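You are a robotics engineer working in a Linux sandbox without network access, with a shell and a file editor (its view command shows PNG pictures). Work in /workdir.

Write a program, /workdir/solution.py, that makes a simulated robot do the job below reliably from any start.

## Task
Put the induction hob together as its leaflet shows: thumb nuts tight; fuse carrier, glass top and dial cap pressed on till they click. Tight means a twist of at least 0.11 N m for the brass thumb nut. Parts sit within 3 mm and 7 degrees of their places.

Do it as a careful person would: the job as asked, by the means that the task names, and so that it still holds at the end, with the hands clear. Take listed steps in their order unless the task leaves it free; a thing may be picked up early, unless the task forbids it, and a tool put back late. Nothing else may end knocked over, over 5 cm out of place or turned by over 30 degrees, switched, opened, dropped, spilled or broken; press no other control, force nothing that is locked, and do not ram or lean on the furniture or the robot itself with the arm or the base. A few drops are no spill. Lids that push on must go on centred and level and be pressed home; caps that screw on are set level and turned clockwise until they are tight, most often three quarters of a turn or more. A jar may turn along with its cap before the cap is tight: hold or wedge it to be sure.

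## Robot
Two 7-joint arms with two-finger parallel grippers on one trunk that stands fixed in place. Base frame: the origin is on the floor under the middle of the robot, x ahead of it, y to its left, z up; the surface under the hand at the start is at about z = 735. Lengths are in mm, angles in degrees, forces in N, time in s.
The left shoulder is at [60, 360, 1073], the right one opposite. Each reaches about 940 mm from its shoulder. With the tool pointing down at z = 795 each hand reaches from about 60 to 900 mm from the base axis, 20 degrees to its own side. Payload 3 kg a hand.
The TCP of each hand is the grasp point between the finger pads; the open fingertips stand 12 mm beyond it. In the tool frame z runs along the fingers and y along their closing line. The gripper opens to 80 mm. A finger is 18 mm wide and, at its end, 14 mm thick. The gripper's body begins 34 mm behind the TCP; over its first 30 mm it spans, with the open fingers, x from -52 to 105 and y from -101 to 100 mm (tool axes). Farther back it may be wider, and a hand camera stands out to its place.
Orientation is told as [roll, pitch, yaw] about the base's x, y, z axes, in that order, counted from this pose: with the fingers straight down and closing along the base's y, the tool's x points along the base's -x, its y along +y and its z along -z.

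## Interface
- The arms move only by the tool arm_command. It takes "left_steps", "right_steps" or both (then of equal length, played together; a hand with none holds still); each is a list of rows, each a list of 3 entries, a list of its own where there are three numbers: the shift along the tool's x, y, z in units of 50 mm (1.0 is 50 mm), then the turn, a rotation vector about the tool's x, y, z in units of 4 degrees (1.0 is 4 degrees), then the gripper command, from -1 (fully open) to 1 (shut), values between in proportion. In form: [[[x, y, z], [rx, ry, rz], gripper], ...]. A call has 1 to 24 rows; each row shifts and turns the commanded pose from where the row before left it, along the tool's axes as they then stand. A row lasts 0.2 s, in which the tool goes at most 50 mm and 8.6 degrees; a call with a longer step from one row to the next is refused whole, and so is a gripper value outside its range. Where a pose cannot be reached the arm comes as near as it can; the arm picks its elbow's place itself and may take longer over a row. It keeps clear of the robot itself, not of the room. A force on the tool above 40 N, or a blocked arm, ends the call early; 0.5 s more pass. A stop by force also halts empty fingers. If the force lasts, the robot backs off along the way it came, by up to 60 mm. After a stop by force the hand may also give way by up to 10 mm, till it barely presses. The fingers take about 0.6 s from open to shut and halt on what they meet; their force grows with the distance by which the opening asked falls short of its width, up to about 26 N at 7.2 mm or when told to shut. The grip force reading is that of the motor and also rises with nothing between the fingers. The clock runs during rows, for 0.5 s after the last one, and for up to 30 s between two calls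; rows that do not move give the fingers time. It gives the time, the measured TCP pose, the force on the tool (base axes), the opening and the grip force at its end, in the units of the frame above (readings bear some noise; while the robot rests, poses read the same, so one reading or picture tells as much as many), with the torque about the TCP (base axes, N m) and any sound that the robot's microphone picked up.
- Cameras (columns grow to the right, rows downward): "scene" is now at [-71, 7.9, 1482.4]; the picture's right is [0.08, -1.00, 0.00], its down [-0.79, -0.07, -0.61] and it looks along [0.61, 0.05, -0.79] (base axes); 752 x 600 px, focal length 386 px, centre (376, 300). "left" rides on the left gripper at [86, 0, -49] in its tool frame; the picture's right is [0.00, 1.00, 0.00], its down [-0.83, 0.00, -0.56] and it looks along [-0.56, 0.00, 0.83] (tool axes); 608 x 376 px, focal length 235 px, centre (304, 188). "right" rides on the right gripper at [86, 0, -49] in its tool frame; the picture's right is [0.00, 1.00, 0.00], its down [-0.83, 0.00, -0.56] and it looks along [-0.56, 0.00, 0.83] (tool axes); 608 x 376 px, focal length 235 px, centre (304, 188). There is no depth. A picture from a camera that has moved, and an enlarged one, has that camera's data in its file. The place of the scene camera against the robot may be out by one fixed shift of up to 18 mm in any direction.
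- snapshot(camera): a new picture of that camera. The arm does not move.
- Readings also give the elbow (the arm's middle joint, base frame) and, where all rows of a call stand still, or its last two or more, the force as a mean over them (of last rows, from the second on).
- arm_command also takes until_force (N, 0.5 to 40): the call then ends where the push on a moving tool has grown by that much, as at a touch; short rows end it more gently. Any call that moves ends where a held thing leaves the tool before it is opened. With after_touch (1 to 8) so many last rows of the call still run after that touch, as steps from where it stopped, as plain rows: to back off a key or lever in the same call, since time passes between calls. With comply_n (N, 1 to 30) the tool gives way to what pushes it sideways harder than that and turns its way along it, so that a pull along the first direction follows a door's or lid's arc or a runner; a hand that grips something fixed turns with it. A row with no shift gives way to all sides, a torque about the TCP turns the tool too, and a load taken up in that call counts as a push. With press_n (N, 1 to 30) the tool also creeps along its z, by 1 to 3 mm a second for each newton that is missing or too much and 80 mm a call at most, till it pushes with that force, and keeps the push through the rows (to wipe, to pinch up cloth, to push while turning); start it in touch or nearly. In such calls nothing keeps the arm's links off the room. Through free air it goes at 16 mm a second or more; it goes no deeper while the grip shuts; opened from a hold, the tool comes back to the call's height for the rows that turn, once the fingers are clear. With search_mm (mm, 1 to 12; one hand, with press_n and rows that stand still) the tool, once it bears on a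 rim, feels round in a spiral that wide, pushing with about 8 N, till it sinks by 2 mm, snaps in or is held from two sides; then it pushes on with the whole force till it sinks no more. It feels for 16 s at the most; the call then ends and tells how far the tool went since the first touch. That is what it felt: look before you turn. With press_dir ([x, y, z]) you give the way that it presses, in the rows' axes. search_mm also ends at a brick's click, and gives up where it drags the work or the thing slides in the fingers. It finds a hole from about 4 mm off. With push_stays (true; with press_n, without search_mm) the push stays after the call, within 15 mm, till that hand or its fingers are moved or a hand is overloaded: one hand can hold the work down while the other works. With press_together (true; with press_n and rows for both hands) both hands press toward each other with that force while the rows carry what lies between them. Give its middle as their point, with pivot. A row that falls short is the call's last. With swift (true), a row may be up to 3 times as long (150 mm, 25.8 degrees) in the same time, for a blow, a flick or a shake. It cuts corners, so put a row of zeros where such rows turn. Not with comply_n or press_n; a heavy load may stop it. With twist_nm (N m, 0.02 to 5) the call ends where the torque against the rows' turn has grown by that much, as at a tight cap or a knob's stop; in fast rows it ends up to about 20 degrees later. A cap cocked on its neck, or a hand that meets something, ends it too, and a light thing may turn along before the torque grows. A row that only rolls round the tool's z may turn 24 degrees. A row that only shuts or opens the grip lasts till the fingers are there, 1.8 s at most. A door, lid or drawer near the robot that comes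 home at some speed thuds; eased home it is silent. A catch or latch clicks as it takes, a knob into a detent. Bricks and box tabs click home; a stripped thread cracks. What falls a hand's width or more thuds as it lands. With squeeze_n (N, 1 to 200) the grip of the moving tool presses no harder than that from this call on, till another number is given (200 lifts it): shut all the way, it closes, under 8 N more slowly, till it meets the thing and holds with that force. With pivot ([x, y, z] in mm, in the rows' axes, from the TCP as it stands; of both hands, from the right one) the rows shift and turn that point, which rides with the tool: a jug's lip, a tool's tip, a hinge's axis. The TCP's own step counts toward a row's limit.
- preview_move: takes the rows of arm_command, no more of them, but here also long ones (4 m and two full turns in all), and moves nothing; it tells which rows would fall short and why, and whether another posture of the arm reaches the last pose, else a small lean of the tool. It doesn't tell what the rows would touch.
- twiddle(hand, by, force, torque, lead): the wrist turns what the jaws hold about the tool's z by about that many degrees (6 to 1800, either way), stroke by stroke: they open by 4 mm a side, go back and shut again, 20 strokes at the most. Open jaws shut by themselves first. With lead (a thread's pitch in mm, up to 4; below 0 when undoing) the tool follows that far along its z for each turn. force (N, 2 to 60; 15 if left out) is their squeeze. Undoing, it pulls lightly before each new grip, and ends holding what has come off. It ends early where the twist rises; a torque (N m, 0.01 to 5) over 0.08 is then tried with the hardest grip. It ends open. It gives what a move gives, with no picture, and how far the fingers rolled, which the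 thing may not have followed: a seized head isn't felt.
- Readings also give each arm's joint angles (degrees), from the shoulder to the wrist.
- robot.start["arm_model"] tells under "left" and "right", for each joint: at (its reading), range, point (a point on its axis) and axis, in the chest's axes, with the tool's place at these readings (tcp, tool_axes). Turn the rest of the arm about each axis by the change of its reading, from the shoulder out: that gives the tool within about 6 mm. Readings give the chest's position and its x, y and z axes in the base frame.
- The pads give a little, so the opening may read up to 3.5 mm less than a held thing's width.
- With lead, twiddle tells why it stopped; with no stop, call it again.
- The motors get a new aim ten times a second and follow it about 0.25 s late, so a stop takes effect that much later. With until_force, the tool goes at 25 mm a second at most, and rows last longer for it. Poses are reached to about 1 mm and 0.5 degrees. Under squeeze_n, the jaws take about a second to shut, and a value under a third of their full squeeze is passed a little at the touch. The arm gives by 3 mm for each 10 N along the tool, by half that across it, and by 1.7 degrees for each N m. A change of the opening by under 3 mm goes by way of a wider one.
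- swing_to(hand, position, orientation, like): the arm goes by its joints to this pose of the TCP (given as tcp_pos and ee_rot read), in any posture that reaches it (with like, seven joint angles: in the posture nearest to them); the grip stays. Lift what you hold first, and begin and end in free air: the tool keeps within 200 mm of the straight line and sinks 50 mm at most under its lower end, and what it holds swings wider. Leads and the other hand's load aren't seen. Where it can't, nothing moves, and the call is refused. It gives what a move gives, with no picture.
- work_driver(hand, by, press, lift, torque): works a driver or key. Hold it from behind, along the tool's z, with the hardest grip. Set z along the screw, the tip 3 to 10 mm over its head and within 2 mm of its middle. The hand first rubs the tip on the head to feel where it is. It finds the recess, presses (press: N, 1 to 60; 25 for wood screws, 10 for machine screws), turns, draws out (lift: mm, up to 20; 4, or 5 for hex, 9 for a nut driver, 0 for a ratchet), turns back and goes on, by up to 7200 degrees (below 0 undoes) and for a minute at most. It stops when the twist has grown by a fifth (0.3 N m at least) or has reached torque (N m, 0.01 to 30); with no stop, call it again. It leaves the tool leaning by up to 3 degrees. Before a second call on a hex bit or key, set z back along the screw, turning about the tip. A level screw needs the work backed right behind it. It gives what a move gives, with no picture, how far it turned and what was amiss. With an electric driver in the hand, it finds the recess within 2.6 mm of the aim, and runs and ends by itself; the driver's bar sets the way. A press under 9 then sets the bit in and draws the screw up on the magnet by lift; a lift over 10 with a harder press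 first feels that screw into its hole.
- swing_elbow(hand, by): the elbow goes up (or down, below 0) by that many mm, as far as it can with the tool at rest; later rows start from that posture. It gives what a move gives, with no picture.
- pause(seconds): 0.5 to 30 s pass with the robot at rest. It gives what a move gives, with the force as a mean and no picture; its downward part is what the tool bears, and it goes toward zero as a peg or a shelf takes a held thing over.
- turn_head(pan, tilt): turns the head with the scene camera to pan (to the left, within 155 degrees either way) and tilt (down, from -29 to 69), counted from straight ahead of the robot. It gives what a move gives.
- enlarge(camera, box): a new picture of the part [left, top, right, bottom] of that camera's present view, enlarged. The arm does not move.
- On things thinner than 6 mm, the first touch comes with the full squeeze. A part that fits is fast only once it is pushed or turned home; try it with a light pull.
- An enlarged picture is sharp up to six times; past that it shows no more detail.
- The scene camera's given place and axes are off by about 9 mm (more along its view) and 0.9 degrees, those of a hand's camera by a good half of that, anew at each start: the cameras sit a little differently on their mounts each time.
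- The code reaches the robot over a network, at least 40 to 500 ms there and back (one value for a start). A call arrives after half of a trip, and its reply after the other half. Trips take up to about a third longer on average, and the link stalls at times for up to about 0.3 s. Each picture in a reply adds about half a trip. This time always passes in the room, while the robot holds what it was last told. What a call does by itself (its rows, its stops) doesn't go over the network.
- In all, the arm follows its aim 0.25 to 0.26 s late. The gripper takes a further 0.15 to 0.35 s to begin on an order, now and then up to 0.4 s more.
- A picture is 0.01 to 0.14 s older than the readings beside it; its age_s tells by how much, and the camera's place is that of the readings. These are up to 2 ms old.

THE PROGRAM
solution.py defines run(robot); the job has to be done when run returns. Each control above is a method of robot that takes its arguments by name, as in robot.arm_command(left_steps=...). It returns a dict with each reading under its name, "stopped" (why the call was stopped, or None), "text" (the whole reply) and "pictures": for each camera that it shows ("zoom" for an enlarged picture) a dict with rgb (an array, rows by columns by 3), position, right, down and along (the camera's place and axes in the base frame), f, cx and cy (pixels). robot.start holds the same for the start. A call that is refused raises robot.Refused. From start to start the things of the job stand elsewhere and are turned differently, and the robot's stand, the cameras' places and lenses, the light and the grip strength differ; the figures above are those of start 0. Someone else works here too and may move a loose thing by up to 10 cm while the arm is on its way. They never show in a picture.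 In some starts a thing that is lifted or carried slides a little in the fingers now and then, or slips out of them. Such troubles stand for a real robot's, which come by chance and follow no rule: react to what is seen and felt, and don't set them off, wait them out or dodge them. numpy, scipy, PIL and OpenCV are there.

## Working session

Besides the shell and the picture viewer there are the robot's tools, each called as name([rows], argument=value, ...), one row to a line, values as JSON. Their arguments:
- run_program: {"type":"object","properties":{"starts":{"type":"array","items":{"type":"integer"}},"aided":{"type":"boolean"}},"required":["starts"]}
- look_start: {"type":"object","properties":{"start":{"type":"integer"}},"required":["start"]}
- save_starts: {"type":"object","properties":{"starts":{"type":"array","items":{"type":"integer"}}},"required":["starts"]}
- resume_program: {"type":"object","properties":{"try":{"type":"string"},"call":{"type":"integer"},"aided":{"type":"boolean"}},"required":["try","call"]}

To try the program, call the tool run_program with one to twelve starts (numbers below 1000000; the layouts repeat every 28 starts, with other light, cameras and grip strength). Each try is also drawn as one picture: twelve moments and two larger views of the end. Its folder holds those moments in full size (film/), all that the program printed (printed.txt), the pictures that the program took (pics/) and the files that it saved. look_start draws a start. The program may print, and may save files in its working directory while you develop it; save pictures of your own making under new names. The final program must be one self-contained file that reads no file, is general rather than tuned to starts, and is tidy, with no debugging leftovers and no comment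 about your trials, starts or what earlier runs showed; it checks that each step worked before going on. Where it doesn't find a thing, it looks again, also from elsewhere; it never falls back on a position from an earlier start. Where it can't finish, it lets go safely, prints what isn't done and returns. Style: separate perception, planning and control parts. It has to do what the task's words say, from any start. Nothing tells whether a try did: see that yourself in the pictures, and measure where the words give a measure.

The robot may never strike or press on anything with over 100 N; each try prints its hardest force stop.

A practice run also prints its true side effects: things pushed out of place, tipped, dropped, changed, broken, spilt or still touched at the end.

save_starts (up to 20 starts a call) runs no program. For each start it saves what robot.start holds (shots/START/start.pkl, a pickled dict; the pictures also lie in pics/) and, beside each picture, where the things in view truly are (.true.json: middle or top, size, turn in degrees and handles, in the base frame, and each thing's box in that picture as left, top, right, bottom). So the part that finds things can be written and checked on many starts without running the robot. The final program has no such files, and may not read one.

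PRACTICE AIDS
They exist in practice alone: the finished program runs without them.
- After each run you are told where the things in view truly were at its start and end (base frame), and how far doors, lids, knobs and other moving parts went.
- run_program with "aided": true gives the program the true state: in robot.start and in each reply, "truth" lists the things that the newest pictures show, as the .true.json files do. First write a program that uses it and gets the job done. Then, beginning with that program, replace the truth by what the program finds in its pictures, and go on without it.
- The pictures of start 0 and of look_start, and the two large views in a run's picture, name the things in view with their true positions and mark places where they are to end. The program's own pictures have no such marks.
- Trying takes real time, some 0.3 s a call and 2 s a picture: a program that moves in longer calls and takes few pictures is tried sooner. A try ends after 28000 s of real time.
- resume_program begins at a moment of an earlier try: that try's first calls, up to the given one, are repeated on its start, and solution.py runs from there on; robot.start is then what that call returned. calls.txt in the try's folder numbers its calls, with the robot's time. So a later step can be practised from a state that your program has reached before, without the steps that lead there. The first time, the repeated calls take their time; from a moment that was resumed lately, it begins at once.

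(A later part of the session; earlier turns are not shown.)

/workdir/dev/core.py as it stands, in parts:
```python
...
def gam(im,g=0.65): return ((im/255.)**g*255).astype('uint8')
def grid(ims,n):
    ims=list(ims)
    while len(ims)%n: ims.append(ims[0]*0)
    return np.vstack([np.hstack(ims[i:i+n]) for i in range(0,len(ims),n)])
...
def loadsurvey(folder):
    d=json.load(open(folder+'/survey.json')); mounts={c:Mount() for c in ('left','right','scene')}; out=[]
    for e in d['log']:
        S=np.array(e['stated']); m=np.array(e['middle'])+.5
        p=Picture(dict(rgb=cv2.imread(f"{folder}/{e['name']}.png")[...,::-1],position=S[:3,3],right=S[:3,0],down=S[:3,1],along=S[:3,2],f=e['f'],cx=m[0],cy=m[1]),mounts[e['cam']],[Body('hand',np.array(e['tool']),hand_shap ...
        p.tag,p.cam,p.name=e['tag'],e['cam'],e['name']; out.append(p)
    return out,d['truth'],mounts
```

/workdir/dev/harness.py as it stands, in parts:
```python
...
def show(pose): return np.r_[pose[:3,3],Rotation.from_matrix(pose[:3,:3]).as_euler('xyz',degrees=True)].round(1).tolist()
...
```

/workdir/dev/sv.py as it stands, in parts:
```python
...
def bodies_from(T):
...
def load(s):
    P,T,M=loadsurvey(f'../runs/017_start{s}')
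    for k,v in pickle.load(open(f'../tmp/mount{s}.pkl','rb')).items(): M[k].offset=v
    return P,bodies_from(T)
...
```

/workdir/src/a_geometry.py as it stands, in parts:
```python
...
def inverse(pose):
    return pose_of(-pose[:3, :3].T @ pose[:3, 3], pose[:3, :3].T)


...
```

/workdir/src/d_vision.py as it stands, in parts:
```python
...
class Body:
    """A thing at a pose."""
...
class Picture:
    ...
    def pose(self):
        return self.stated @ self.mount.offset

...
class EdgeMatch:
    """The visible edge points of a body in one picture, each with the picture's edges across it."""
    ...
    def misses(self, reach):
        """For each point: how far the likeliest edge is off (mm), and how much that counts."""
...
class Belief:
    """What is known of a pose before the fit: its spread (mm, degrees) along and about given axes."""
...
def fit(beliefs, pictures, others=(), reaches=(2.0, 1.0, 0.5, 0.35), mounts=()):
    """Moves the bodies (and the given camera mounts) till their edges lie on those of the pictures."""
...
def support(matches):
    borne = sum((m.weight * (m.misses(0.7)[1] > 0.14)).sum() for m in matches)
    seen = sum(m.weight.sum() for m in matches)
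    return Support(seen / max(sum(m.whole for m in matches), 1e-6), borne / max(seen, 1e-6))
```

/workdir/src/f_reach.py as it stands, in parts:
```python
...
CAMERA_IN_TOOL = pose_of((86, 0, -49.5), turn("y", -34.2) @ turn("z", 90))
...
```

```bash
cd /workdir; cat src/k_hand.py src/l_pair.py; cat dev/core.py dev/sv.py dev/harness.py dev/survey.py build.sh
```

```text
# ======================================================================================
# Control: one hand's moves, grips and pictures
# ======================================================================================

class Trouble(Exception):
    """A step did not go as planned."""


class Link:
    """Passes calls to the robot and keeps its newest readings."""

    def __init__(self, robot):
        self.robot, self.readings = robot, robot.start

    def call(self, name, **arguments):
        try:
            reply = getattr(self.robot, name)(**arguments)
        except self.robot.Refused as refusal:
            raise Trouble(f"{name} was refused: {refusal}") from refusal
        if "left_tcp_pos" in reply:
            self.readings = reply
        return reply


class Hand:
    def __init__(self, link, side):
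        self.link, self.side = link, side
        start = link.robot.start
        self.reach = Reach(side, start["arm_model"][side], start["chest position"])
        self.mount = Mount()
        self.asked = 80.0

    def reading(self, name):
        return np.array(self.link.readings[f"{self.side}_{name}"], float)

    @property
    def tool(self):
        rotation = Rotation.from_euler("xyz", self.reading("ee_rot"), degrees=True).as_matrix()
        return pose_of(self.reading("tcp_pos"), rotation @ TOOL_DOWN)

    @property
    def opening(self):
        return float(self.reading("gripper_width"))

    def row(self, shift=(0, 0, 0), rotvec=(0, 0, 0)):
        return [[float(v) / 50 for v in shift], [float(np.degrees(v)) / 4 for v in rotvec], 1 - self.asked / 40]

    def rows(self, path, step=48.0, count=1):
        """Rows that lead from the present pose through the path; count is the least number for each leg."""
        rows, last = [], self.tool
        for goal in path:
            pieces = max(count, int(np.ceil(max(distance(last, goal) / step, angle_between(last, goal) / 8.4))))
            start = last
            for share in np.arange(1, pieces + 1) / pieces:
                pose = blend(start, goal, share)
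                change = inverse(last) @ pose
                rows.append(self.row(change[:3, 3], to_rotvec(change[:3, :3])))
                last = pose
        return rows

    def play(self, rows, **options):
        """Plays the rows, up to the first call that is stopped, and gives the last reply."""
        for first in range(0, len(rows), 24):
            reply = self.link.call("arm_command", **{f"{self.side}_steps": rows[first:first + 24]}, **options)
            if reply["stopped"]:
                break
        return reply

    def move(self, *path, step=48.0, **options):
        return self.play(self.rows(path, step), **options)

    def grip(self, opening, **options):
        self.asked = float(np.clip(opening, 0, 80))
        return self.play([self.row()], **options)

    def travel(self, goal, height):
        """Goes up to the height, round the shoulder and down to the goal."""
        here = self.tool
        start, over = (raised(pose, max(0.0, height - pose[2, 3])) for pose in (here, goal))
        posture = self.reach.solve(over) or self.reach.solve(goal)
        if posture is None:
            raise Trouble(f"the {self.side} hand can't reach its goal")
        arc = self.reach.arc(start, self.reading("joint angles"), over, posture.joints)
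        reply = self.move(*([start] if distance(here, start) > 1 else []), *arc)
        if distance(self.tool, over) > 12 or angle_between(self.tool, over) > 4:
            print("short:", reply["stopped"], [l for l in reply["text"].split("\n") if "row" in l])
            self.swing(over, posture)
        if distance(over, goal) > 1:
            self.move(goal)

    def swing(self, goal, posture):
        angles = Rotation.from_matrix(goal[:3, :3] @ TOOL_DOWN).as_euler("xyz", degrees=True)
        return self.link.call("swing_to", hand=self.side, position=goal[:3, 3].tolist(),
                              orientation=angles.tolist(), like=posture.joints.tolist())

    def picture(self, data):
        return Picture(data, self.mount, [Body("hand", self.tool, hand_shape(round(self.opening)))])

    def snapshot(self):
        return self.picture(self.link.call("snapshot", camera=self.side)["pictures"][self.side])

    def enlarge(self, whole, points, most=5.0):
        """An enlarged picture of the part of the whole view that holds the points."""
        size = np.array(whole.rgb.shape[1::-1])
        pixels = np.clip(whole.project(points), 0, size)
        extent = np.ceil(size * np.clip(((np.ptp(pixels, axis=0) + 4) / size).max(), 1 / most, 1))
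        corner = np.clip(np.round((pixels.min(0) + pixels.max(0) - extent) / 2), 0, size - extent)
        box_ = [int(v) for v in (*corner, *(corner + extent))]
        return self.picture(self.link.call("enlarge", camera=self.side, box=box_)["pictures"]["zoom"])


class Pair:
    """Both hands, carrying the glass between them."""
    SQUEEZE = 22.0
    GIVE = 0.15

    def __init__(self, hands):
        self.hands, self.link = hands, hands[0].link
        self.grips = None

    @property
    def line(self):
        left, right = self.hands
        return unit((right.tool[:3, 3] - left.tool[:3, 3]) * (1, 1, 0))

    @property
    def squeeze(self):
        left, right = self.hands
        return float((right.reading("force") - left.reading("force")) @ self.line / 2)

    @property
    def lift(self):
        """The upward force on both hands together; below zero while they bear a weight."""
        return float(sum(hand.reading("force")[2] for hand in self.hands))

    def move(self, goals, step=25.0, count=1, **options):
        count = max(count, *(len(hand.rows([goal], step)) for hand, goal in zip(self.hands, goals)))
        rows = {f"{hand.side}_steps": hand.rows([goal], step, count) for hand, goal in zip(self.hands, goals)}
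        return self.link.call("arm_command", **rows, **options)

    def spread(self, tools, by):
        line = unit((tools[1][:3, 3] - tools[0][:3, 3]) * (1, 1, 0))
        return shifted(tools[0], -by * line), shifted(tools[1], by * line)

    def take(self, pose, grips, height):
        """Straddles two corners of the glass and presses them toward each other."""
        wide = self.spread([pose @ grip for grip in grips], 6)
        for hand, tool in zip(self.hands, wide):
            hand.asked = CRADLE_OPENING
            hand.travel(raised(tool, 60), height)
        self.move([raised(tool, 32) for tool in wide])
        self.move(wide, step=10)
        self.move([hand.tool for hand in self.hands], count=9, press_n=self.SQUEEZE, press_together=True)
        if self.squeeze < self.SQUEEZE / 2:
            raise Trouble("the hands did not close on the glass")
        self.grips = [inverse(pose) @ hand.tool for hand in self.hands]

    def carry(self, pose, step=20.0, **options):
        """One leg of a carry; the gap between the hands is trimmed to keep the squeeze."""
        goals = [pose @ grip for grip in self.grips]
        gap = distance(*(hand.tool for hand in self.hands)) + 2 * self.GIVE * (self.squeeze - self.SQUEEZE)
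        reply = self.move(self.spread(goals, (gap - distance(*goals)) / 2), step, **options)
        if self.squeeze < 5:
            raise Trouble("the glass left the hands")
        return reply

    def release(self):
        self.move(self.spread([hand.tool for hand in self.hands], 10), step=4)
        self.move([raised(hand.tool, 70) for hand in self.hands])
import glob,json,os,sys,time,pickle
for _f in sorted(glob.glob('/workdir/src/*.py')): exec(compile(open(_f).read(),_f,'exec'))
np.set_printoptions(suppress=True,linewidth=170,precision=2)
NAMES={'hob base':'base','hob fan rotor':'rotor','hob fan bracket':'bracket','air guide':'guide','hob main board':'main board','hob heat sink':'sink','mains inlet':'inlet','vent grille':'grille','hob coil':'coil','green key board':'key board','display module':'display','red fuse carrier':'fuse','brass thumb nut':'nut','hob glass top':'glass','hob dial cap':'cap','heat sensor':'sensor','hob parts rack':'rack','glass rest':'rest'}
def loadpic(n,mounts,cam=None):
    p=json.load(open(n+'.json')); p['rgb']=cv2.imread(n+'.png')[...,::-1].copy()
    q=Picture(p,mounts[cam or p['cam']]); q.meta=p; q.name=n; return q
def gam(im,g=0.65): return ((im/255.)**g*255).astype('uint8')
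def grid(ims,n):
    ims=list(ims)
    while len(ims)%n: ims.append(ims[0]*0)
    return np.vstack([np.hstack(ims[i:i+n]) for i in range(0,len(ims),n)])
def overlay(pic,bodies,size=480,rad=None,others=(),centre=None):
    b=bodies[0]; c=b.centre if centre is None else np.array(centre); rad=rad or b.shape.radius*1.08
    u=pic.project(c); r=rad*pic.focal/apply(inverse(pic.pose),c)[2]; s=size/2/r
    M=np.array([[s,0,size/2-s*u[0]],[0,s,size/2-s*u[1]]])
    im=gam(cv2.warpAffine(pic.rgb[...,::-1],M,(size,size),flags=cv2.INTER_CUBIC))
    for b in bodies:
        m=EdgeMatch(b,pic,list(others)+list(bodies),1.0); ok=m.misses(.7)[1]>.14
        for q,o in zip(m.pixels@M[:,:2].T+M[:,2],ok): cv2.circle(im,(int(q[0]*16),int(q[1]*16)),12,(255,255,0) if o else (255,0,255),-1,cv2.LINE_AA,4)
    return im
def show(pose): return np.r_[pose[:3,3],Rotation.from_matrix(pose[:3,:3]).as_euler('xyz',degrees=True)].round(2)
def loadsurvey(folder):
    d=json.load(open(folder+'/survey.json')); mounts={c:Mount() for c in ('left','right','scene')}; out=[]
    for e in d['log']:
        S=np.array(e['stated']); m=np.array(e['middle'])+.5
        p=Picture(dict(rgb=cv2.imread(f"{folder}/{e['name']}.png")[...,::-1],position=S[:3,3],right=S[:3,0],down=S[:3,1],along=S[:3,2],f=e['f'],cx=m[0],cy=m[1]),mounts[e['cam']],[Body('hand',np.array(e['tool']),hand_shape(round(e['opening'])))] if e['tool'] else [])
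        p.tag,p.cam,p.name=e['tag'],e['cam'],e['name']; out.append(p)
    return out,d['truth'],mounts
from core import *
TZ=735.4
def bodies_from(T):
    out=[]
    for t in T:
        k=NAMES.get(t['name'])
        if k is None or t['tilt']>1: continue
        P=flat_pose(*t['centre'][:2],0,t['yaw']); c=SHAPES[k].centre; z=t['foot_top_z'][0]
        z=TZ if z<736 else z+0.4
        b=Body(k,P@pose_of((-c[0],-c[1],z)))
        if not any(o.kind==k and distance(o.pose,b.pose)<20 for o in out) and z<800: out.append(b)
    return out
if __name__=='__main__':
  for s in (0,4,5,8,9):
    P,T,M=loadsurvey(f'../runs/017_start{s}'); B=bodies_from(T)
    for cam in ('left','right'):
        Q=[p for p in P if p.cam==cam and p.tag[0] in('whole','under')]
        rel=np.array([show(inverse(p.screens[0].pose@CAMERA_IN_TOOL)@p.stated) for p in Q])
        print(s,cam,len(Q),rel.mean(0),rel.std(0),np.std([p.stated[:3,3]-(p.screens[0].pose@CAMERA_IN_TOOL)[:3,3] for p in Q],0))
    t=time.time(); W=[p for p in P if p.tag[0]=='whole']; big=[b for b in B if b.kind in('base','glass','main board','key board','coil','bracket','rotor')]
    r=fit({b:Belief((2,2,.5,.03,.03,1)) for b in big},W,B,(8,4,2,1),[M['left'],M['right']]); print([round(v.borne,2) for v in r.values()],round(time.time()-t,1),show(M['left'].offset),show(M['right'].offset))
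    pickle.dump({k:m.offset for k,m in M.items()},open(f'../tmp/mount{s}.pkl','wb'))
def load(s):
    P,T,M=loadsurvey(f'../runs/017_start{s}')
    for k,v in pickle.load(open(f'../tmp/mount{s}.pkl','rb')).items(): M[k].offset=v
    return P,bodies_from(T)
def rect(p,frame,hx,hy,k=2.):
    X,Y=np.meshgrid(np.arange(-hx,hx,1/k),np.arange(hy,-hy,-1/k)); im=gam(sample(p.rgb[...,::-1].copy(),p.project(apply(frame,np.stack([X,Y,0*X],-1)))),.8)
    for x in range(-hx//20*20+20,hx,20):
        for y in range(-hy//20*20+20,hy,20): cv2.circle(im,(int((x+hx)*k),int((hy-y)*k)),3 if x==0==y else 1,(255,255,0),-1)
    return im


import json
class Dev:
    def __init__(s,robot):
        s.link=Link(robot); s.hands=[Hand(s.link,k) for k in ('left','right')]; s.known=[]; s.log=[]; s.last=[]
        s.note(robot.start); call=s.link.call
        def logged(n,**k):
            o=call(n,**k); s.note(o); return o
        s.link.call=logged
    def note(s,o):
        if o.get('truth'): s.last=o['truth']
        for t in o.get('truth',[]):
            if not any(k['name']==t['name'] and np.linalg.norm(np.subtract(k['centre'],t['centre']))<8 for k in s.known): s.known.append(t)
    def keep(s,h,p,tag):
        n=f'v{len(s.log):03d}'; cv2.imwrite(n+'.png',p.rgb[...,::-1])
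        s.log.append(dict(name=n,tag=tag,cam=h.side if h else 'scene',stated=p.stated.tolist(),f=p.focal,middle=p.middle.tolist(),tool=h.tool.tolist() if h else None,opening=h.opening if h else None))
        json.dump(dict(log=s.log,truth=s.known),open('survey.json','w'))
    def park(s,h): h.travel(pose_of((390,-h.reach.sign*400,1120),turn('z',h.reach.sign*90)@TOOL_DOWN),1090)
    def get(s,name): return [k for k in s.known if k['name']==name][-1]
def lines(o): return [l for l in o['text'].split('\n') if not l.startswith(('left_','right_','clock','chest','head','left joints','right joints'))]
def show(pose): return np.r_[pose[:3,3],Rotation.from_matrix(pose[:3,:3]).as_euler('xyz',degrees=True)].round(1).tolist()
def both(D,pl,pr,step=20,count=1,**k):
    L,R=D.hands; a,b=L.rows([pl],step,count),R.rows([pr],step,count); n=max(len(a),len(b))
    return D.link.call('arm_command',left_steps=L.rows([pl],step,n),right_steps=R.rows([pr],step,n),**k)
def rep2(D,t,o):
    L,R=D.hands; u=unit(R.tool[:3,3]-L.tool[:3,3])
    print(t,o['stopped'] or '','z',[round(float(h.tool[2,3]),1) for h in D.hands],'tilt',[show(h.tool)[4] for h in D.hands],'sq',[round(float(h.reading('force')@u),1) for h in D.hands],'fz',[o[h.side+'_force'][2] for h in D.hands],'gap',round(distance(L.tool,R.tool),1),lines(o) or '')
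def run(robot):
    D=Dev(robot); link=D.link; hands=D.hands; known=D.known; keep=D.keep; park=D.park
    for h in hands: park(h)
    o=link.call('snapshot',camera='scene'); keep(None,Picture(o['pictures']['scene'],Mount()),'scene')
    b=D.get('hob base'); c=apply(flat_pose(*b['centre'][:2],780,b['yaw']),(335,15,0)); q=Picture(o['pictures']['scene'],Mount()).project(c)
    link.call('enlarge',camera='scene',box=[int(v) for v in (*(q-[63,50]),*(q+[63,50]))])
    g=[k for k in known if k['name']=='hob glass top']; b=[k for k in known if k['name']=='hob base'][0]
    T=flat_pose(*b['centre'][:2],735,b['yaw']+180)@flat_pose(-335,-15,0)
    if g: T=flat_pose(*g[0]['centre'][:2],735,b['yaw']+180)
    jobs={h:[] for h in hands}
    for u in (-60,220,480):
        for v in (30,-330):
            c=apply(T,(u,v,0)); best=None
            for h in hands:
                out=bearing(c-h.reach.shoulder)
                for off in (0,10,20,30):
                  for roll in range(0,360,30):
                    for back in (0,12,24,36):
                        Rc=turn('z',out)@turn('y',-back)@turn('z',roll)@turn('x',-off)@TOOL_DOWN
                        eye=c-400*(turn('z',out)@turn('y',-back)@-UP)
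                        tool=pose_of(eye,Rc)@inverse(CAMERA_IN_TOOL)
                        if tool[2,3]<1030: tool=raised(tool,1030-tool[2,3])
                        cost=back/12+off/20
                        if best and cost>best[0]: continue
                        p=h.reach.solve(tool)
                        if p is None or p.slack<5 or h.reach.span(tool[:3,3])<330: continue
                        cost+=p.strain+h.reach.span(c)/1000
                        if not best or cost<best[0]: best=(cost,h,tool,(u,v))
            if best: jobs[best[1]].append(best[2:])
    for h in hands:
        for tool,uv in jobs[h]:
            h.travel(tool,1050); w=h.snapshot(); keep(h,w,['whole',uv])
            done=[]
            for t in list(known):
                c=np.array(t['centre']); d=w.eye-c
                if np.hypot(*d[:2])>0.75*d[2] or not w.shows(c[None])[0]: continue
                r=max(t['size'][:2])/2+14
                if r>120: continue
                keep(h,h.enlarge(w,np.array([c+r*heading(a) for a in range(0,360,45)])),['zoom',t['name']])
        park(h)
    g=D.get('hob glass top'); G=flat_pose(*g['centre'][:2],763.5,g['yaw'])
    rel=Relief(Table(T@flat_pose(272,-162,0.4),np.array([478,368.])),[Body('base',flat_pose(*b['centre'][:2],735.4,b['yaw']))])
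    plan=plan_cradles([h.reach for h in hands],[G,raised(G,150)],rel)
    if plan:
        P=Pair(hands); P.take(G,plan[1],930); P.carry(raised(G,20),5); P.carry(raised(G,150))
        for h in hands:
            w=h.snapshot(); keep(h,w,['under',0]); keep(h,h.enlarge(w,apply(G,[(x,y,-28) for x in(-156,156) for y in(-118,118)])),['underzoom',0])
        o=link.call('enlarge',camera='scene',box=[188,150,564,450]); keep(None,Picture(o['pictures']['zoom'],Mount()),['under',0])
        lift=P.lift
        P.carry(raised(G,12)); P.carry(raised(G,-2),3); P.release()
        print('cost',round(plan[0],1),'lift',round(lift,1),end=' ')
    names=[k['name'] for k in known]
    print('missing',[n for n in NEED if n not in names],'nuts',names.count('brass thumb nut'))
NEED=('hob fan rotor','hob fan bracket','air guide','hob main board','hob heat sink','mains inlet','vent grille','hob coil','green key board','display module','red fuse carrier','hob dial cap','heat sensor','hob parts rack','glass rest','hob leaflet')
#!/bin/sh
# usage: build.sh [extra files appended after the modules]
cd /workdir; cat src/*.py "$@" > solution.py; python3 -m py_compile solution.py && wc -l solution.py
```

View /workdir/start0/pics/000_scene.png

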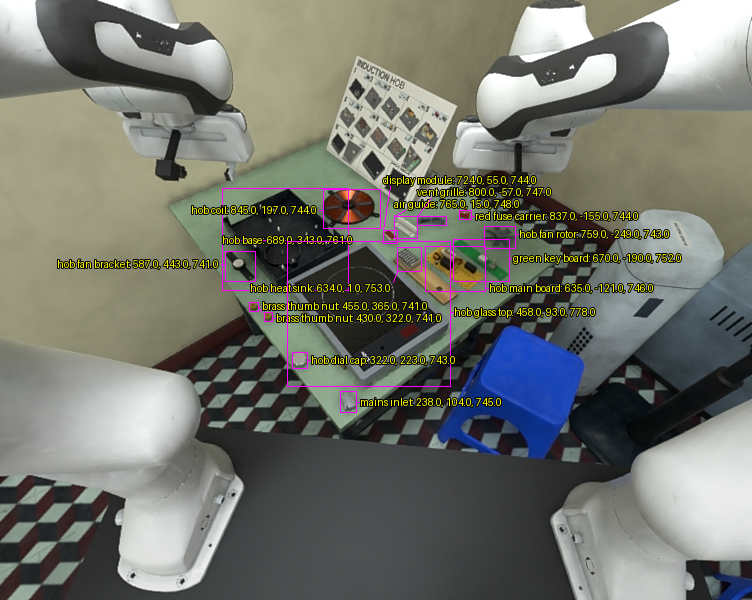

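```bash
cd /workdir/dev; cat > prep.py <<'E'
# fits mounts and bodies (from truth) for the survey runs; stores them for detector tests
from sv import *
for s in range(12):
    P,T,M=loadsurvey(f'../runs/017_start{s}'); B=bodies_from(T)
    W=[p for p in P if p.tag[0]=='whole']; big=[b for b in B if b.kind in('base','glass','main board','key board','coil','bracket','rotor')]
    if s==3: big=[b for b in big if b.kind not in('rotor','main board')]
    r=fit({b:Belief((2,2,.5,.03,.03,1)) for b in big},W,B,(8,4,2,1),[M['left'],M['right']])
    r=fit({b:Belief((2,2,.1,.03,.03,2)) for b in B},W,B,(2,1))
    pickle.dump({k:m.offset for k,m in M.items()},open(f'../tmp/mount{s}.pkl','wb'))
    pickle.dump([(b.kind,b.pose,r[b].borne) for b in B],open(f'../tmp/bodies{s}.pkl','wb'))
    print(s,len(W),' '.join(f'{b.kind[:4]}:{r[b].borne:.2f}' for b in B))
E
time python3 prep.py
```

```text
0 6 base:0.79 roto:0.58 brac:0.88 guid:0.86 main:0.84 sink:0.83 inle:0.67 gril:0.67 coil:0.84 key :0.89 disp:0.81 fuse:0.81 nut:0.91 nut:0.90 glas:0.92 cap:0.94 sens:0.00 nut:0.70
1 6 base:0.76 roto:0.60 brac:0.85 guid:0.87 main:0.81 sink:0.80 inle:0.47 gril:0.57 coil:0.83 sens:0.82 key :0.86 disp:0.82 fuse:0.71 nut:0.82 nut:0.47 nut:0.51
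2 6 base:0.78 roto:0.60 brac:0.83 guid:0.88 main:0.86 sink:0.85 inle:0.57 gril:0.70 coil:0.83 sens:0.75 key :0.90 disp:0.83 fuse:0.77 nut:0.89 nut:0.94 glas:0.96 nut:0.86
3 6 base:0.74 roto:0.17 brac:0.88 guid:0.63 main:0.43 inle:0.59 gril:0.64 coil:0.77 sens:0.71 key :0.84 disp:0.82 fuse:0.86 nut:0.76 nut:0.61 glas:0.71 roto:0.26
4 6 base:0.82 roto:0.62 brac:0.88 guid:0.79 main:0.85 sink:0.77 inle:0.68 gril:0.56 coil:0.86 sens:0.73 key :0.89 disp:0.67 fuse:0.80 nut:0.57 nut:0.90 glas:0.92 cap:0.94 nut:0.00
5 6 base:0.70 roto:0.53 brac:0.89 guid:0.50 main:0.70 sink:0.77 inle:0.62 gril:0.40 coil:0.69 sens:0.67 key :0.74 disp:0.75 fuse:0.70 nut:0.89 nut:0.00 glas:0.85 nut:0.76
6 6 base:0.52 roto:0.46 brac:0.38 guid:0.52 main:0.64 sink:0.73 inle:0.39 gril:0.46 coil:0.54 sens:0.54 key :0.58 disp:0.51 fuse:0.65 nut:0.13 nut:0.22 glas:0.58 nut:0.27
7 6 base:0.52 roto:0.51 brac:0.44 guid:0.61 main:0.64 sink:0.59 inle:0.31 gril:0.48 coil:0.56 sens:0.63 key :0.61 disp:0.54 fuse:0.54 nut:0.15 nut:0.61 nut:0.23 glas:0.43
8 6 base:0.87 roto:0.58 brac:0.00 guid:0.81 main:0.83 sink:0.77 inle:0.71 gril:0.68 coil:0.83 key :0.94 disp:0.70 fuse:0.85 nut:0.00 nut:0.00 glas:0.95 cap:0.00 nut:0.00 sens:0.00
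9 6 base:0.82 roto:0.64 brac:0.88 guid:0.84 main:0.87 sink:0.82 inle:0.70 gril:0.69 coil:0.85 sens:0.85 key :0.94 fuse:0.89 nut:0.84 nut:0.96 glas:0.96 cap:0.96 disp:0.00 nut:0.00
10 6 base:0.75 roto:0.55 brac:0.00 guid:0.83 main:0.47 sink:0.82 gril:0.52 coil:0.51 sens:0.91 key :0.26 disp:0.75 fuse:0.55 nut:0.25 nut:0.91 nut:0.00 glas:0.82 inle:0.00
11 6 base:0.68 roto:0.59 brac:0.88 guid:0.88 main:0.86 sink:0.86 inle:0.71 gril:0.70 coil:0.79 sens:0.81 key :0.78 disp:0.80 fuse:0.83 nut:0.90 nut:0.85 nut:0.67
real	1m14.505s
user	1m26.011s
sys	0m3.452s
```

```bash
cd /workdir/dev; python3 - <<'E'
from sv import *
P,T,M=loadsurvey('../runs/017_start7')
W=[p for p in P if p.tag[0]=='whole']
cv2.imwrite('../tmp/a.png',grid([p.rgb[...,::-1] for p in W],2))
E
```

```text
(no output)
```

View /workdir/tmp/a.png

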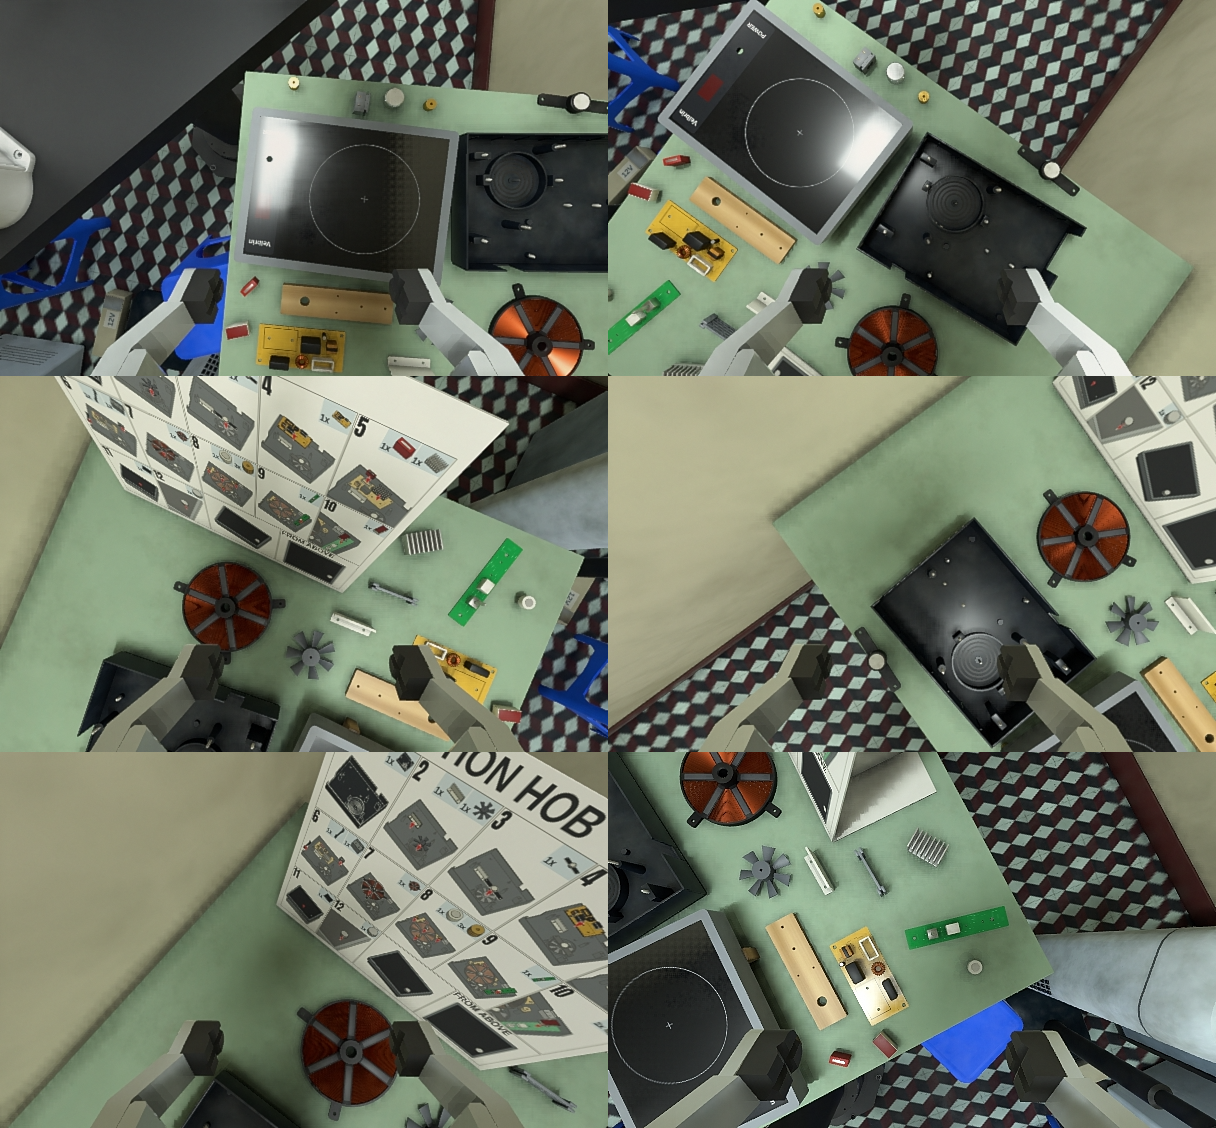

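```bash
cd /workdir/dev; cat >> sv.py <<'E'
def load2(s):
    P,T,M=loadsurvey(f'../runs/017_start{s}')
    for k,v in pickle.load(open(f'../tmp/mount{s}.pkl','rb')).items(): M[k].offset=v
    return P,[Body(k,p) for k,p,b in pickle.load(open(f'../tmp/bodies{s}.pkl','rb'))],M
def draw(p,B,k=2):
    im=cv2.resize(gam(p.rgb[...,::-1],.8),None,fx=k,fy=k,interpolation=cv2.INTER_CUBIC)
    for b in B:
        m=EdgeMatch(b,p,B,1.0)
        if not len(m.pixels): continue
        ok=m.misses(.7)[1]>.14
        for q,o in zip((m.pixels+.5)*k-.5,ok): cv2.circle(im,(int(q[0]*16),int(q[1]*16)),10,(255,255,0) if o else (255,0,255),-1,cv2.LINE_AA,4)
    return im
E
python3 - <<'E'
from sv import *
for s in range(12):
    P,B,M=load2(s); print(s,show(M['left'].offset),show(M['right'].offset),[(p.cam[0],round(p.focal,1)) for p in P if p.tag[0]=='whole'][::5])
P,B,M=load2(7)
W=[p for p in P if p.tag[0]=='whole']
cv2.imwrite('../tmp/a.png',grid([draw(W[1],B),draw(W[5],B)],1))
E
```

```text
0 [-2.14 -1.78  6.35  0.19  0.07  0.23] [ 2.9  -0.65  0.42 -0.49  0.44 -0.3 ] [('l', 234.7), ('r', 234.7)]
1 [-10.09  -6.08   1.8   -0.7    0.01  -0.1 ] [-1.78  2.16  3.61 -0.09  0.22  0.17] [('l', 234.7), ('r', 234.7)]
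2 [0. 0. 0. 0. 0. 0.] [-1.2  -1.2  -1.43 -0.17  0.46  0.21] [('r', 234.7), ('r', 234.7)]
3 [ 2.1   8.47  8.09  0.41 -0.24  0.2 ] [-4.54  0.72  6.11 -0.22  0.34 -0.22] [('l', 234.7), ('r', 234.7)]
4 [ 1.91 -4.27 -1.77  0.72 -0.32  0.09] [ 3.4   4.01  6.35 -0.31 -0.34  0.24] [('l', 234.7), ('r', 234.7)]
5 [-3.45  0.74  4.05 -0.17 -0.15  0.48] [-1.56 -3.14 -2.9   0.04  0.38 -0.06] [('l', 234.7), ('r', 234.7)]
6 [ 2.75 -3.84 -2.35 -0.72 -0.35 -0.1 ] [-3.15 -4.07  0.35 -0.74  0.45 -0.09] [('l', 234.7), ('r', 234.7)]
7 [-4.63 -6.24 -0.3  -0.7   0.31 -0.2 ] [ 1.03 -1.34 10.25 -0.03 -0.03 -0.29] [('l', 234.7), ('r', 234.7)]
8 [-4.08 -0.85 -4.56 -0.35  0.42  0.23] [-2.25  0.96  4.86  0.32  0.03 -0.5 ] [('l', 234.7), ('r', 234.7)]
9 [0. 0. 0. 0. 0. 0.] [-1.6  -1.43  0.96 -0.61  0.04  0.24] [('r', 234.7), ('r', 234.7)]
10 [-6.09 -1.18 -5.15  0.12  0.46  0.01] [ 3.01  0.63 -3.05 -0.2  -0.06 -0.14] [('l', 234.7), ('r', 234.7)]
11 [ 0.7   1.3   3.47  0.16  0.25 -0.16] [15.26 -0.26  2.6  -0.34 -0.65 -0.43] [('l', 234.7), ('r', 234.7)]
```

View /workdir/tmp/a.png

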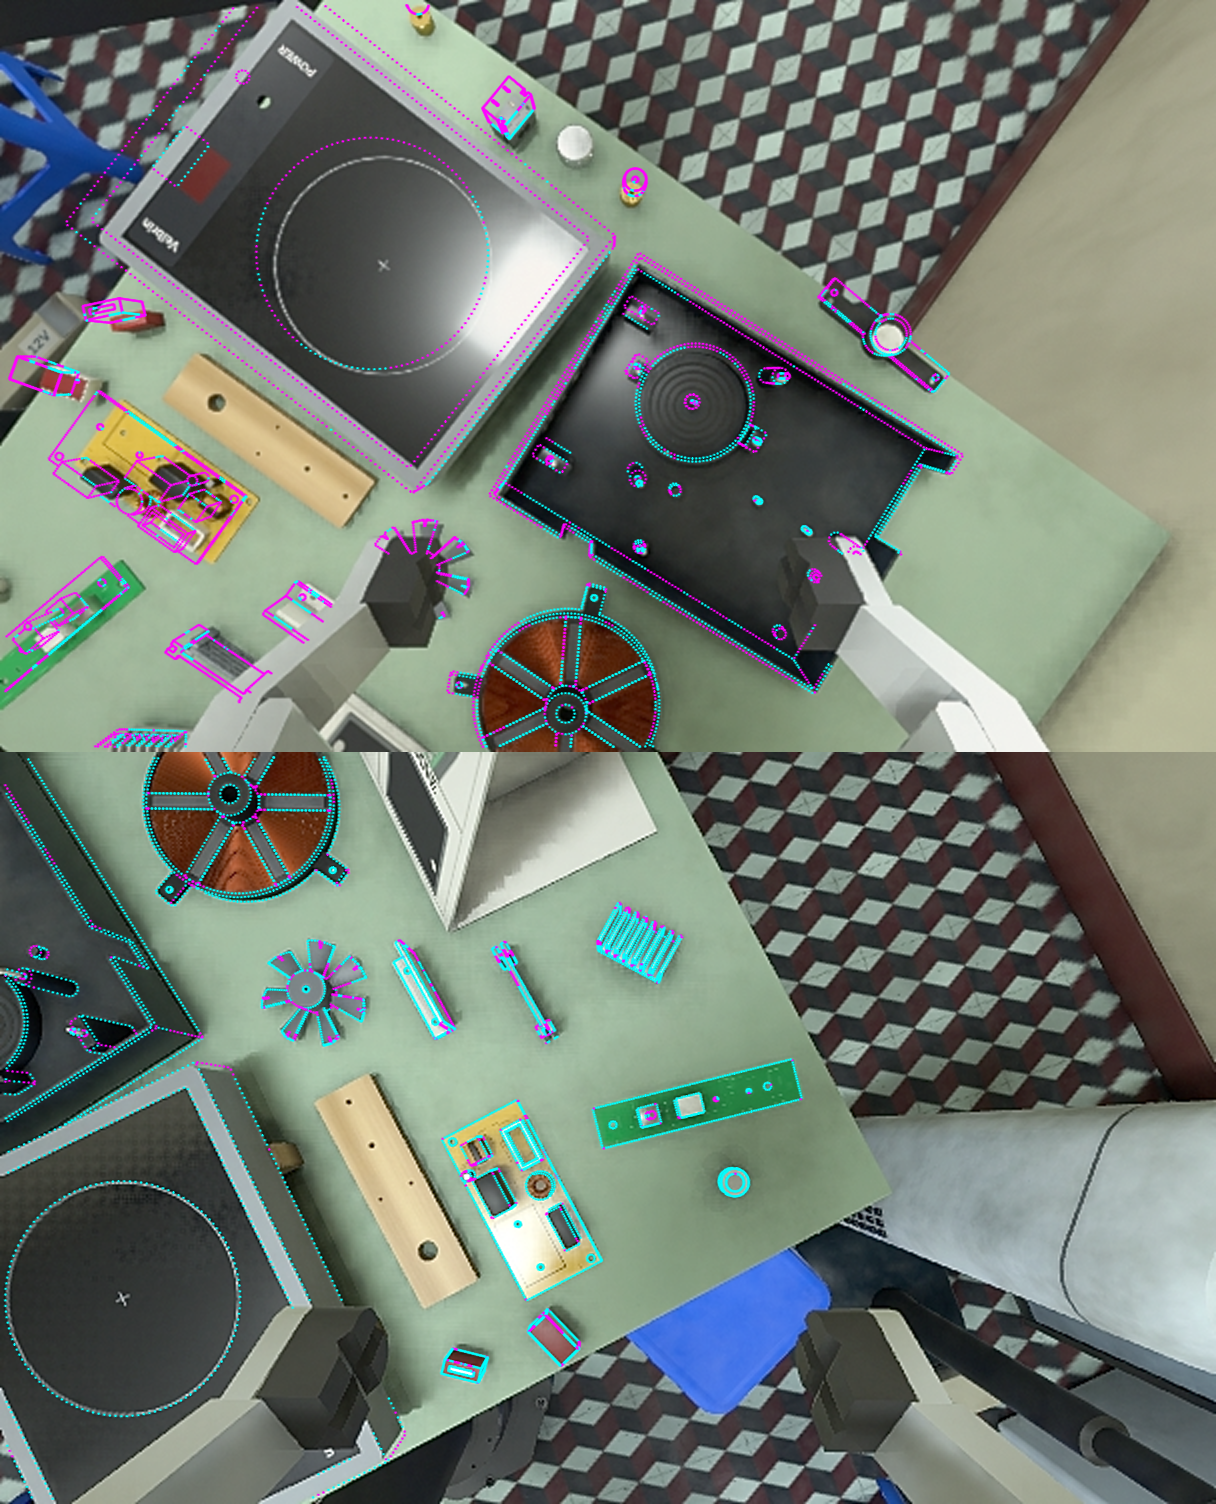

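```bash
cd /workdir/dev; python3 - <<'E'
from sv import *
for s in (3,5,6,7,10,11):
    P,B,M=load2(s)
    for p in P:
        if p.tag[0]=='whole':
            d=show(inverse(p.screens[0].pose@CAMERA_IN_TOOL)@p.stated)
            m=[EdgeMatch(b,p,B,1.0) for b in B]; sp=support([x for x in m if len(x.pixels)])
            if sp.borne<.62 or np.abs(d[:3]).max()>1.2: print(s,p.name,p.cam,d,round(sp.borne,2))
E
cat ../runs/017_start7/printed.txt | head -5 | cut -c1-300; head -30 ../runs/017_start7/calls.txt | cut -c1-170; ls ../runs/017_start7/pics | head -8
```

```text
3 v001 left [-0.38 -1.48  0.1  -0.09 -0.07 -0.02] 0.76
3 v027 right [ 0.06 -0.36 -0.37 -0.02 -0.1   0.08] 0.53
3 v037 right [ 0.22 -0.37 -0.49 -0.06  0.02  0.05] 0.6
5 v017 right [-0.32 -0.5  -0.3  -0.04  0.02 -0.01] 0.56
5 v027 right [ 0.08 -0.39  0.01 -0.11 -0.    0.  ] 0.52
6 v001 left [ 0.37  0.27  0.33 -0.1  -0.02  0.03] 0.39
6 v006 left [ 0.24  0.43  0.38 -0.1  -0.03  0.08] 0.55
6 v010 left [-0.25 -0.93 -0.02  0.06 -0.04  0.01] 0.54
6 v018 left [ 0.05 -1.24  0.66 -0.03  0.02  0.1 ] 0.44
6 v021 left [-0.29 -0.99  0.54  0.09 -0.01  0.04] 0.34
7 v001 left [-0.31 -0.85  1.66 -0.13 -0.05  0.01] 0.49
7 v009 left [-0.13 -0.94  1.46 -0.1  -0.06  0.01] 0.34
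7 v015 left [ 0.11  0.32  0.98  0.07  0.07 -0.08] 0.51
7 v021 left [-0.63  0.72  1.83  0.05  0.09 -0.01] 0.47
7 v024 left [-0.61  0.36  1.39  0.04  0.09 -0.03] 0.59
10 v001 left [ 0.31  0.23  0.08 -0.08  0.03  0.04] 0.0
10 v009 left [ 0.36  0.2   0.33 -0.12  0.06  0.01] 0.0
10 v014 left [-0.56 -0.7   0.9  -0.01 -0.1  -0.01] 0.0
10 v023 left [ 0.47 -0.98  0.33  0.06 -0.02  0.02] 0.0
10 v026 left [ 0.21 -1.31  0.61 -0.03 -0.05  0.05] 0.0
cost 0.5 lift -7.5 missing ['hob dial cap', 'hob parts rack', 'glass rest', 'hob leaflet'] nuts 3
1 3.5 s arm_command
2 7.2 s arm_command
3 7.4 s snapshot
4 7.8 s enlarge
5 11.4 s arm_command
6 12.3 s arm_command
7 12.6 s snapshot
8 12.9 s enlarge
9 13.3 s enlarge
10 13.6 s enlarge
11 14.0 s enlarge
12 14.3 s enlarge
13 14.7 s enlarge
14 15.1 s enlarge
15 17.7 s arm_command
16 18.7 s arm_command
17 18.9 s snapshot
18 19.3 s enlarge
19 19.6 s enlarge
20 19.9 s enlarge
21 20.4 s enlarge
22 20.7 s enlarge
23 26.4 s arm_command
24 29.1 s arm_command
25 30.1 s arm_command
26 30.3 s snapshot
27 30.6 s enlarge
28 31.0 s enlarge
29 31.3 s enlarge
30 31.6 s enlarge
000_left.json
000_left.png
000_right.json
000_right.png
000_scene.json
000_scene.png
004_scene.json
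004_scene.png
```

```bash
cd /workdir/dev; python3 - <<'E'
from sv import *
ims=[]
for s,ns in ((10,('v001','v009')),(6,('v001','v021')),(7,('v001','v021'))):
    P,B,M=load2(s)
    for p in P:
        if p.name in ns: ims.append(draw(p,B,1)); print(s,p.name,show(p.stated),p.rgb.mean())
cv2.imwrite('../tmp/a.png',grid(ims,2))
E
cat ../runs/017_start7/pics/0*_left.json | head -c 900; ls ../runs/017_start7/pics | sed -n 9,20p
```

```text
10 v001 [ 436.3   164.9  1135.2   179.92   -0.03   62.86] 82.29445747013811
10 v009 [ 635.6   363.2  1135.8  -179.92   -0.14   90.43] 93.34275557577455
6 v001 [ 396.6    72.5  1134.6  -179.9     0.02   49.17] 92.45259133538634
6 v021 [ 951.    212.8  1125.9  -167.71    0.23  -99.52] 166.77439255552446
7 v001 [ 417.9    58.8  1133.1   179.97    0.3    50.06] 82.3780547195782
7 v021 [ 766.1   472.3  1133.3   179.85   -0.    -81.14] 122.77943466545352
{"position": [362.3, 271.7, 1095.2], "right": [-0.0003, 1.0, -0.0018], "down": [0.8268, 0.0012, 0.5626], "along": [0.5626, -0.0012, -0.8268], "f": 234.7, "cx": 304.0, "cy": 188.0, "age_s": 0.043}{"position": [417.9, 58.8, 1133.1], "right": [0.6419, 0.7667, -0.0052], "down": [0.7667, -0.6419, 0.0006], "along": [-0.0029, -0.0044, -1.0], "f": 234.7, "cx": 304.0, "cy": 188.0, "age_s": 0.03}{"position": [597.3, 272.3, 1132.7], "right": [0.1612, 0.9869, 0.0033], "down": [0.9869, -0.1612, -0.0], "along": [0.0004, 0.0033, -1.0], "f": 234.7, "cx": 304.0, "cy": 188.0, "age_s": 0.041}{"position": [874.2, 41.4, 1133.4], "right": [-0.3685, -0.9296, 0.0012], "down": [-0.9296, 0.3685, -0.0012], "along": [0.0007, -0.0016, -1.0], "f": 234.7, "cx": 304.0, "cy": 188.0, "age_s": 0.045}{"position": [766.1, 472.3, 1133.3], "right": [0.1541, -0.9881, 0.0], "down": [-0.9881, -0.1541, 0.0026], "along": [-0.0025,005_zoom.json
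005_zoom.png
008_left.json
008_left.png
010_zoom.json
010_zoom.png
011_zoom.json
011_zoom.png
012_zoom.json
012_zoom.png
013_zoom.json
013_zoom.png
```

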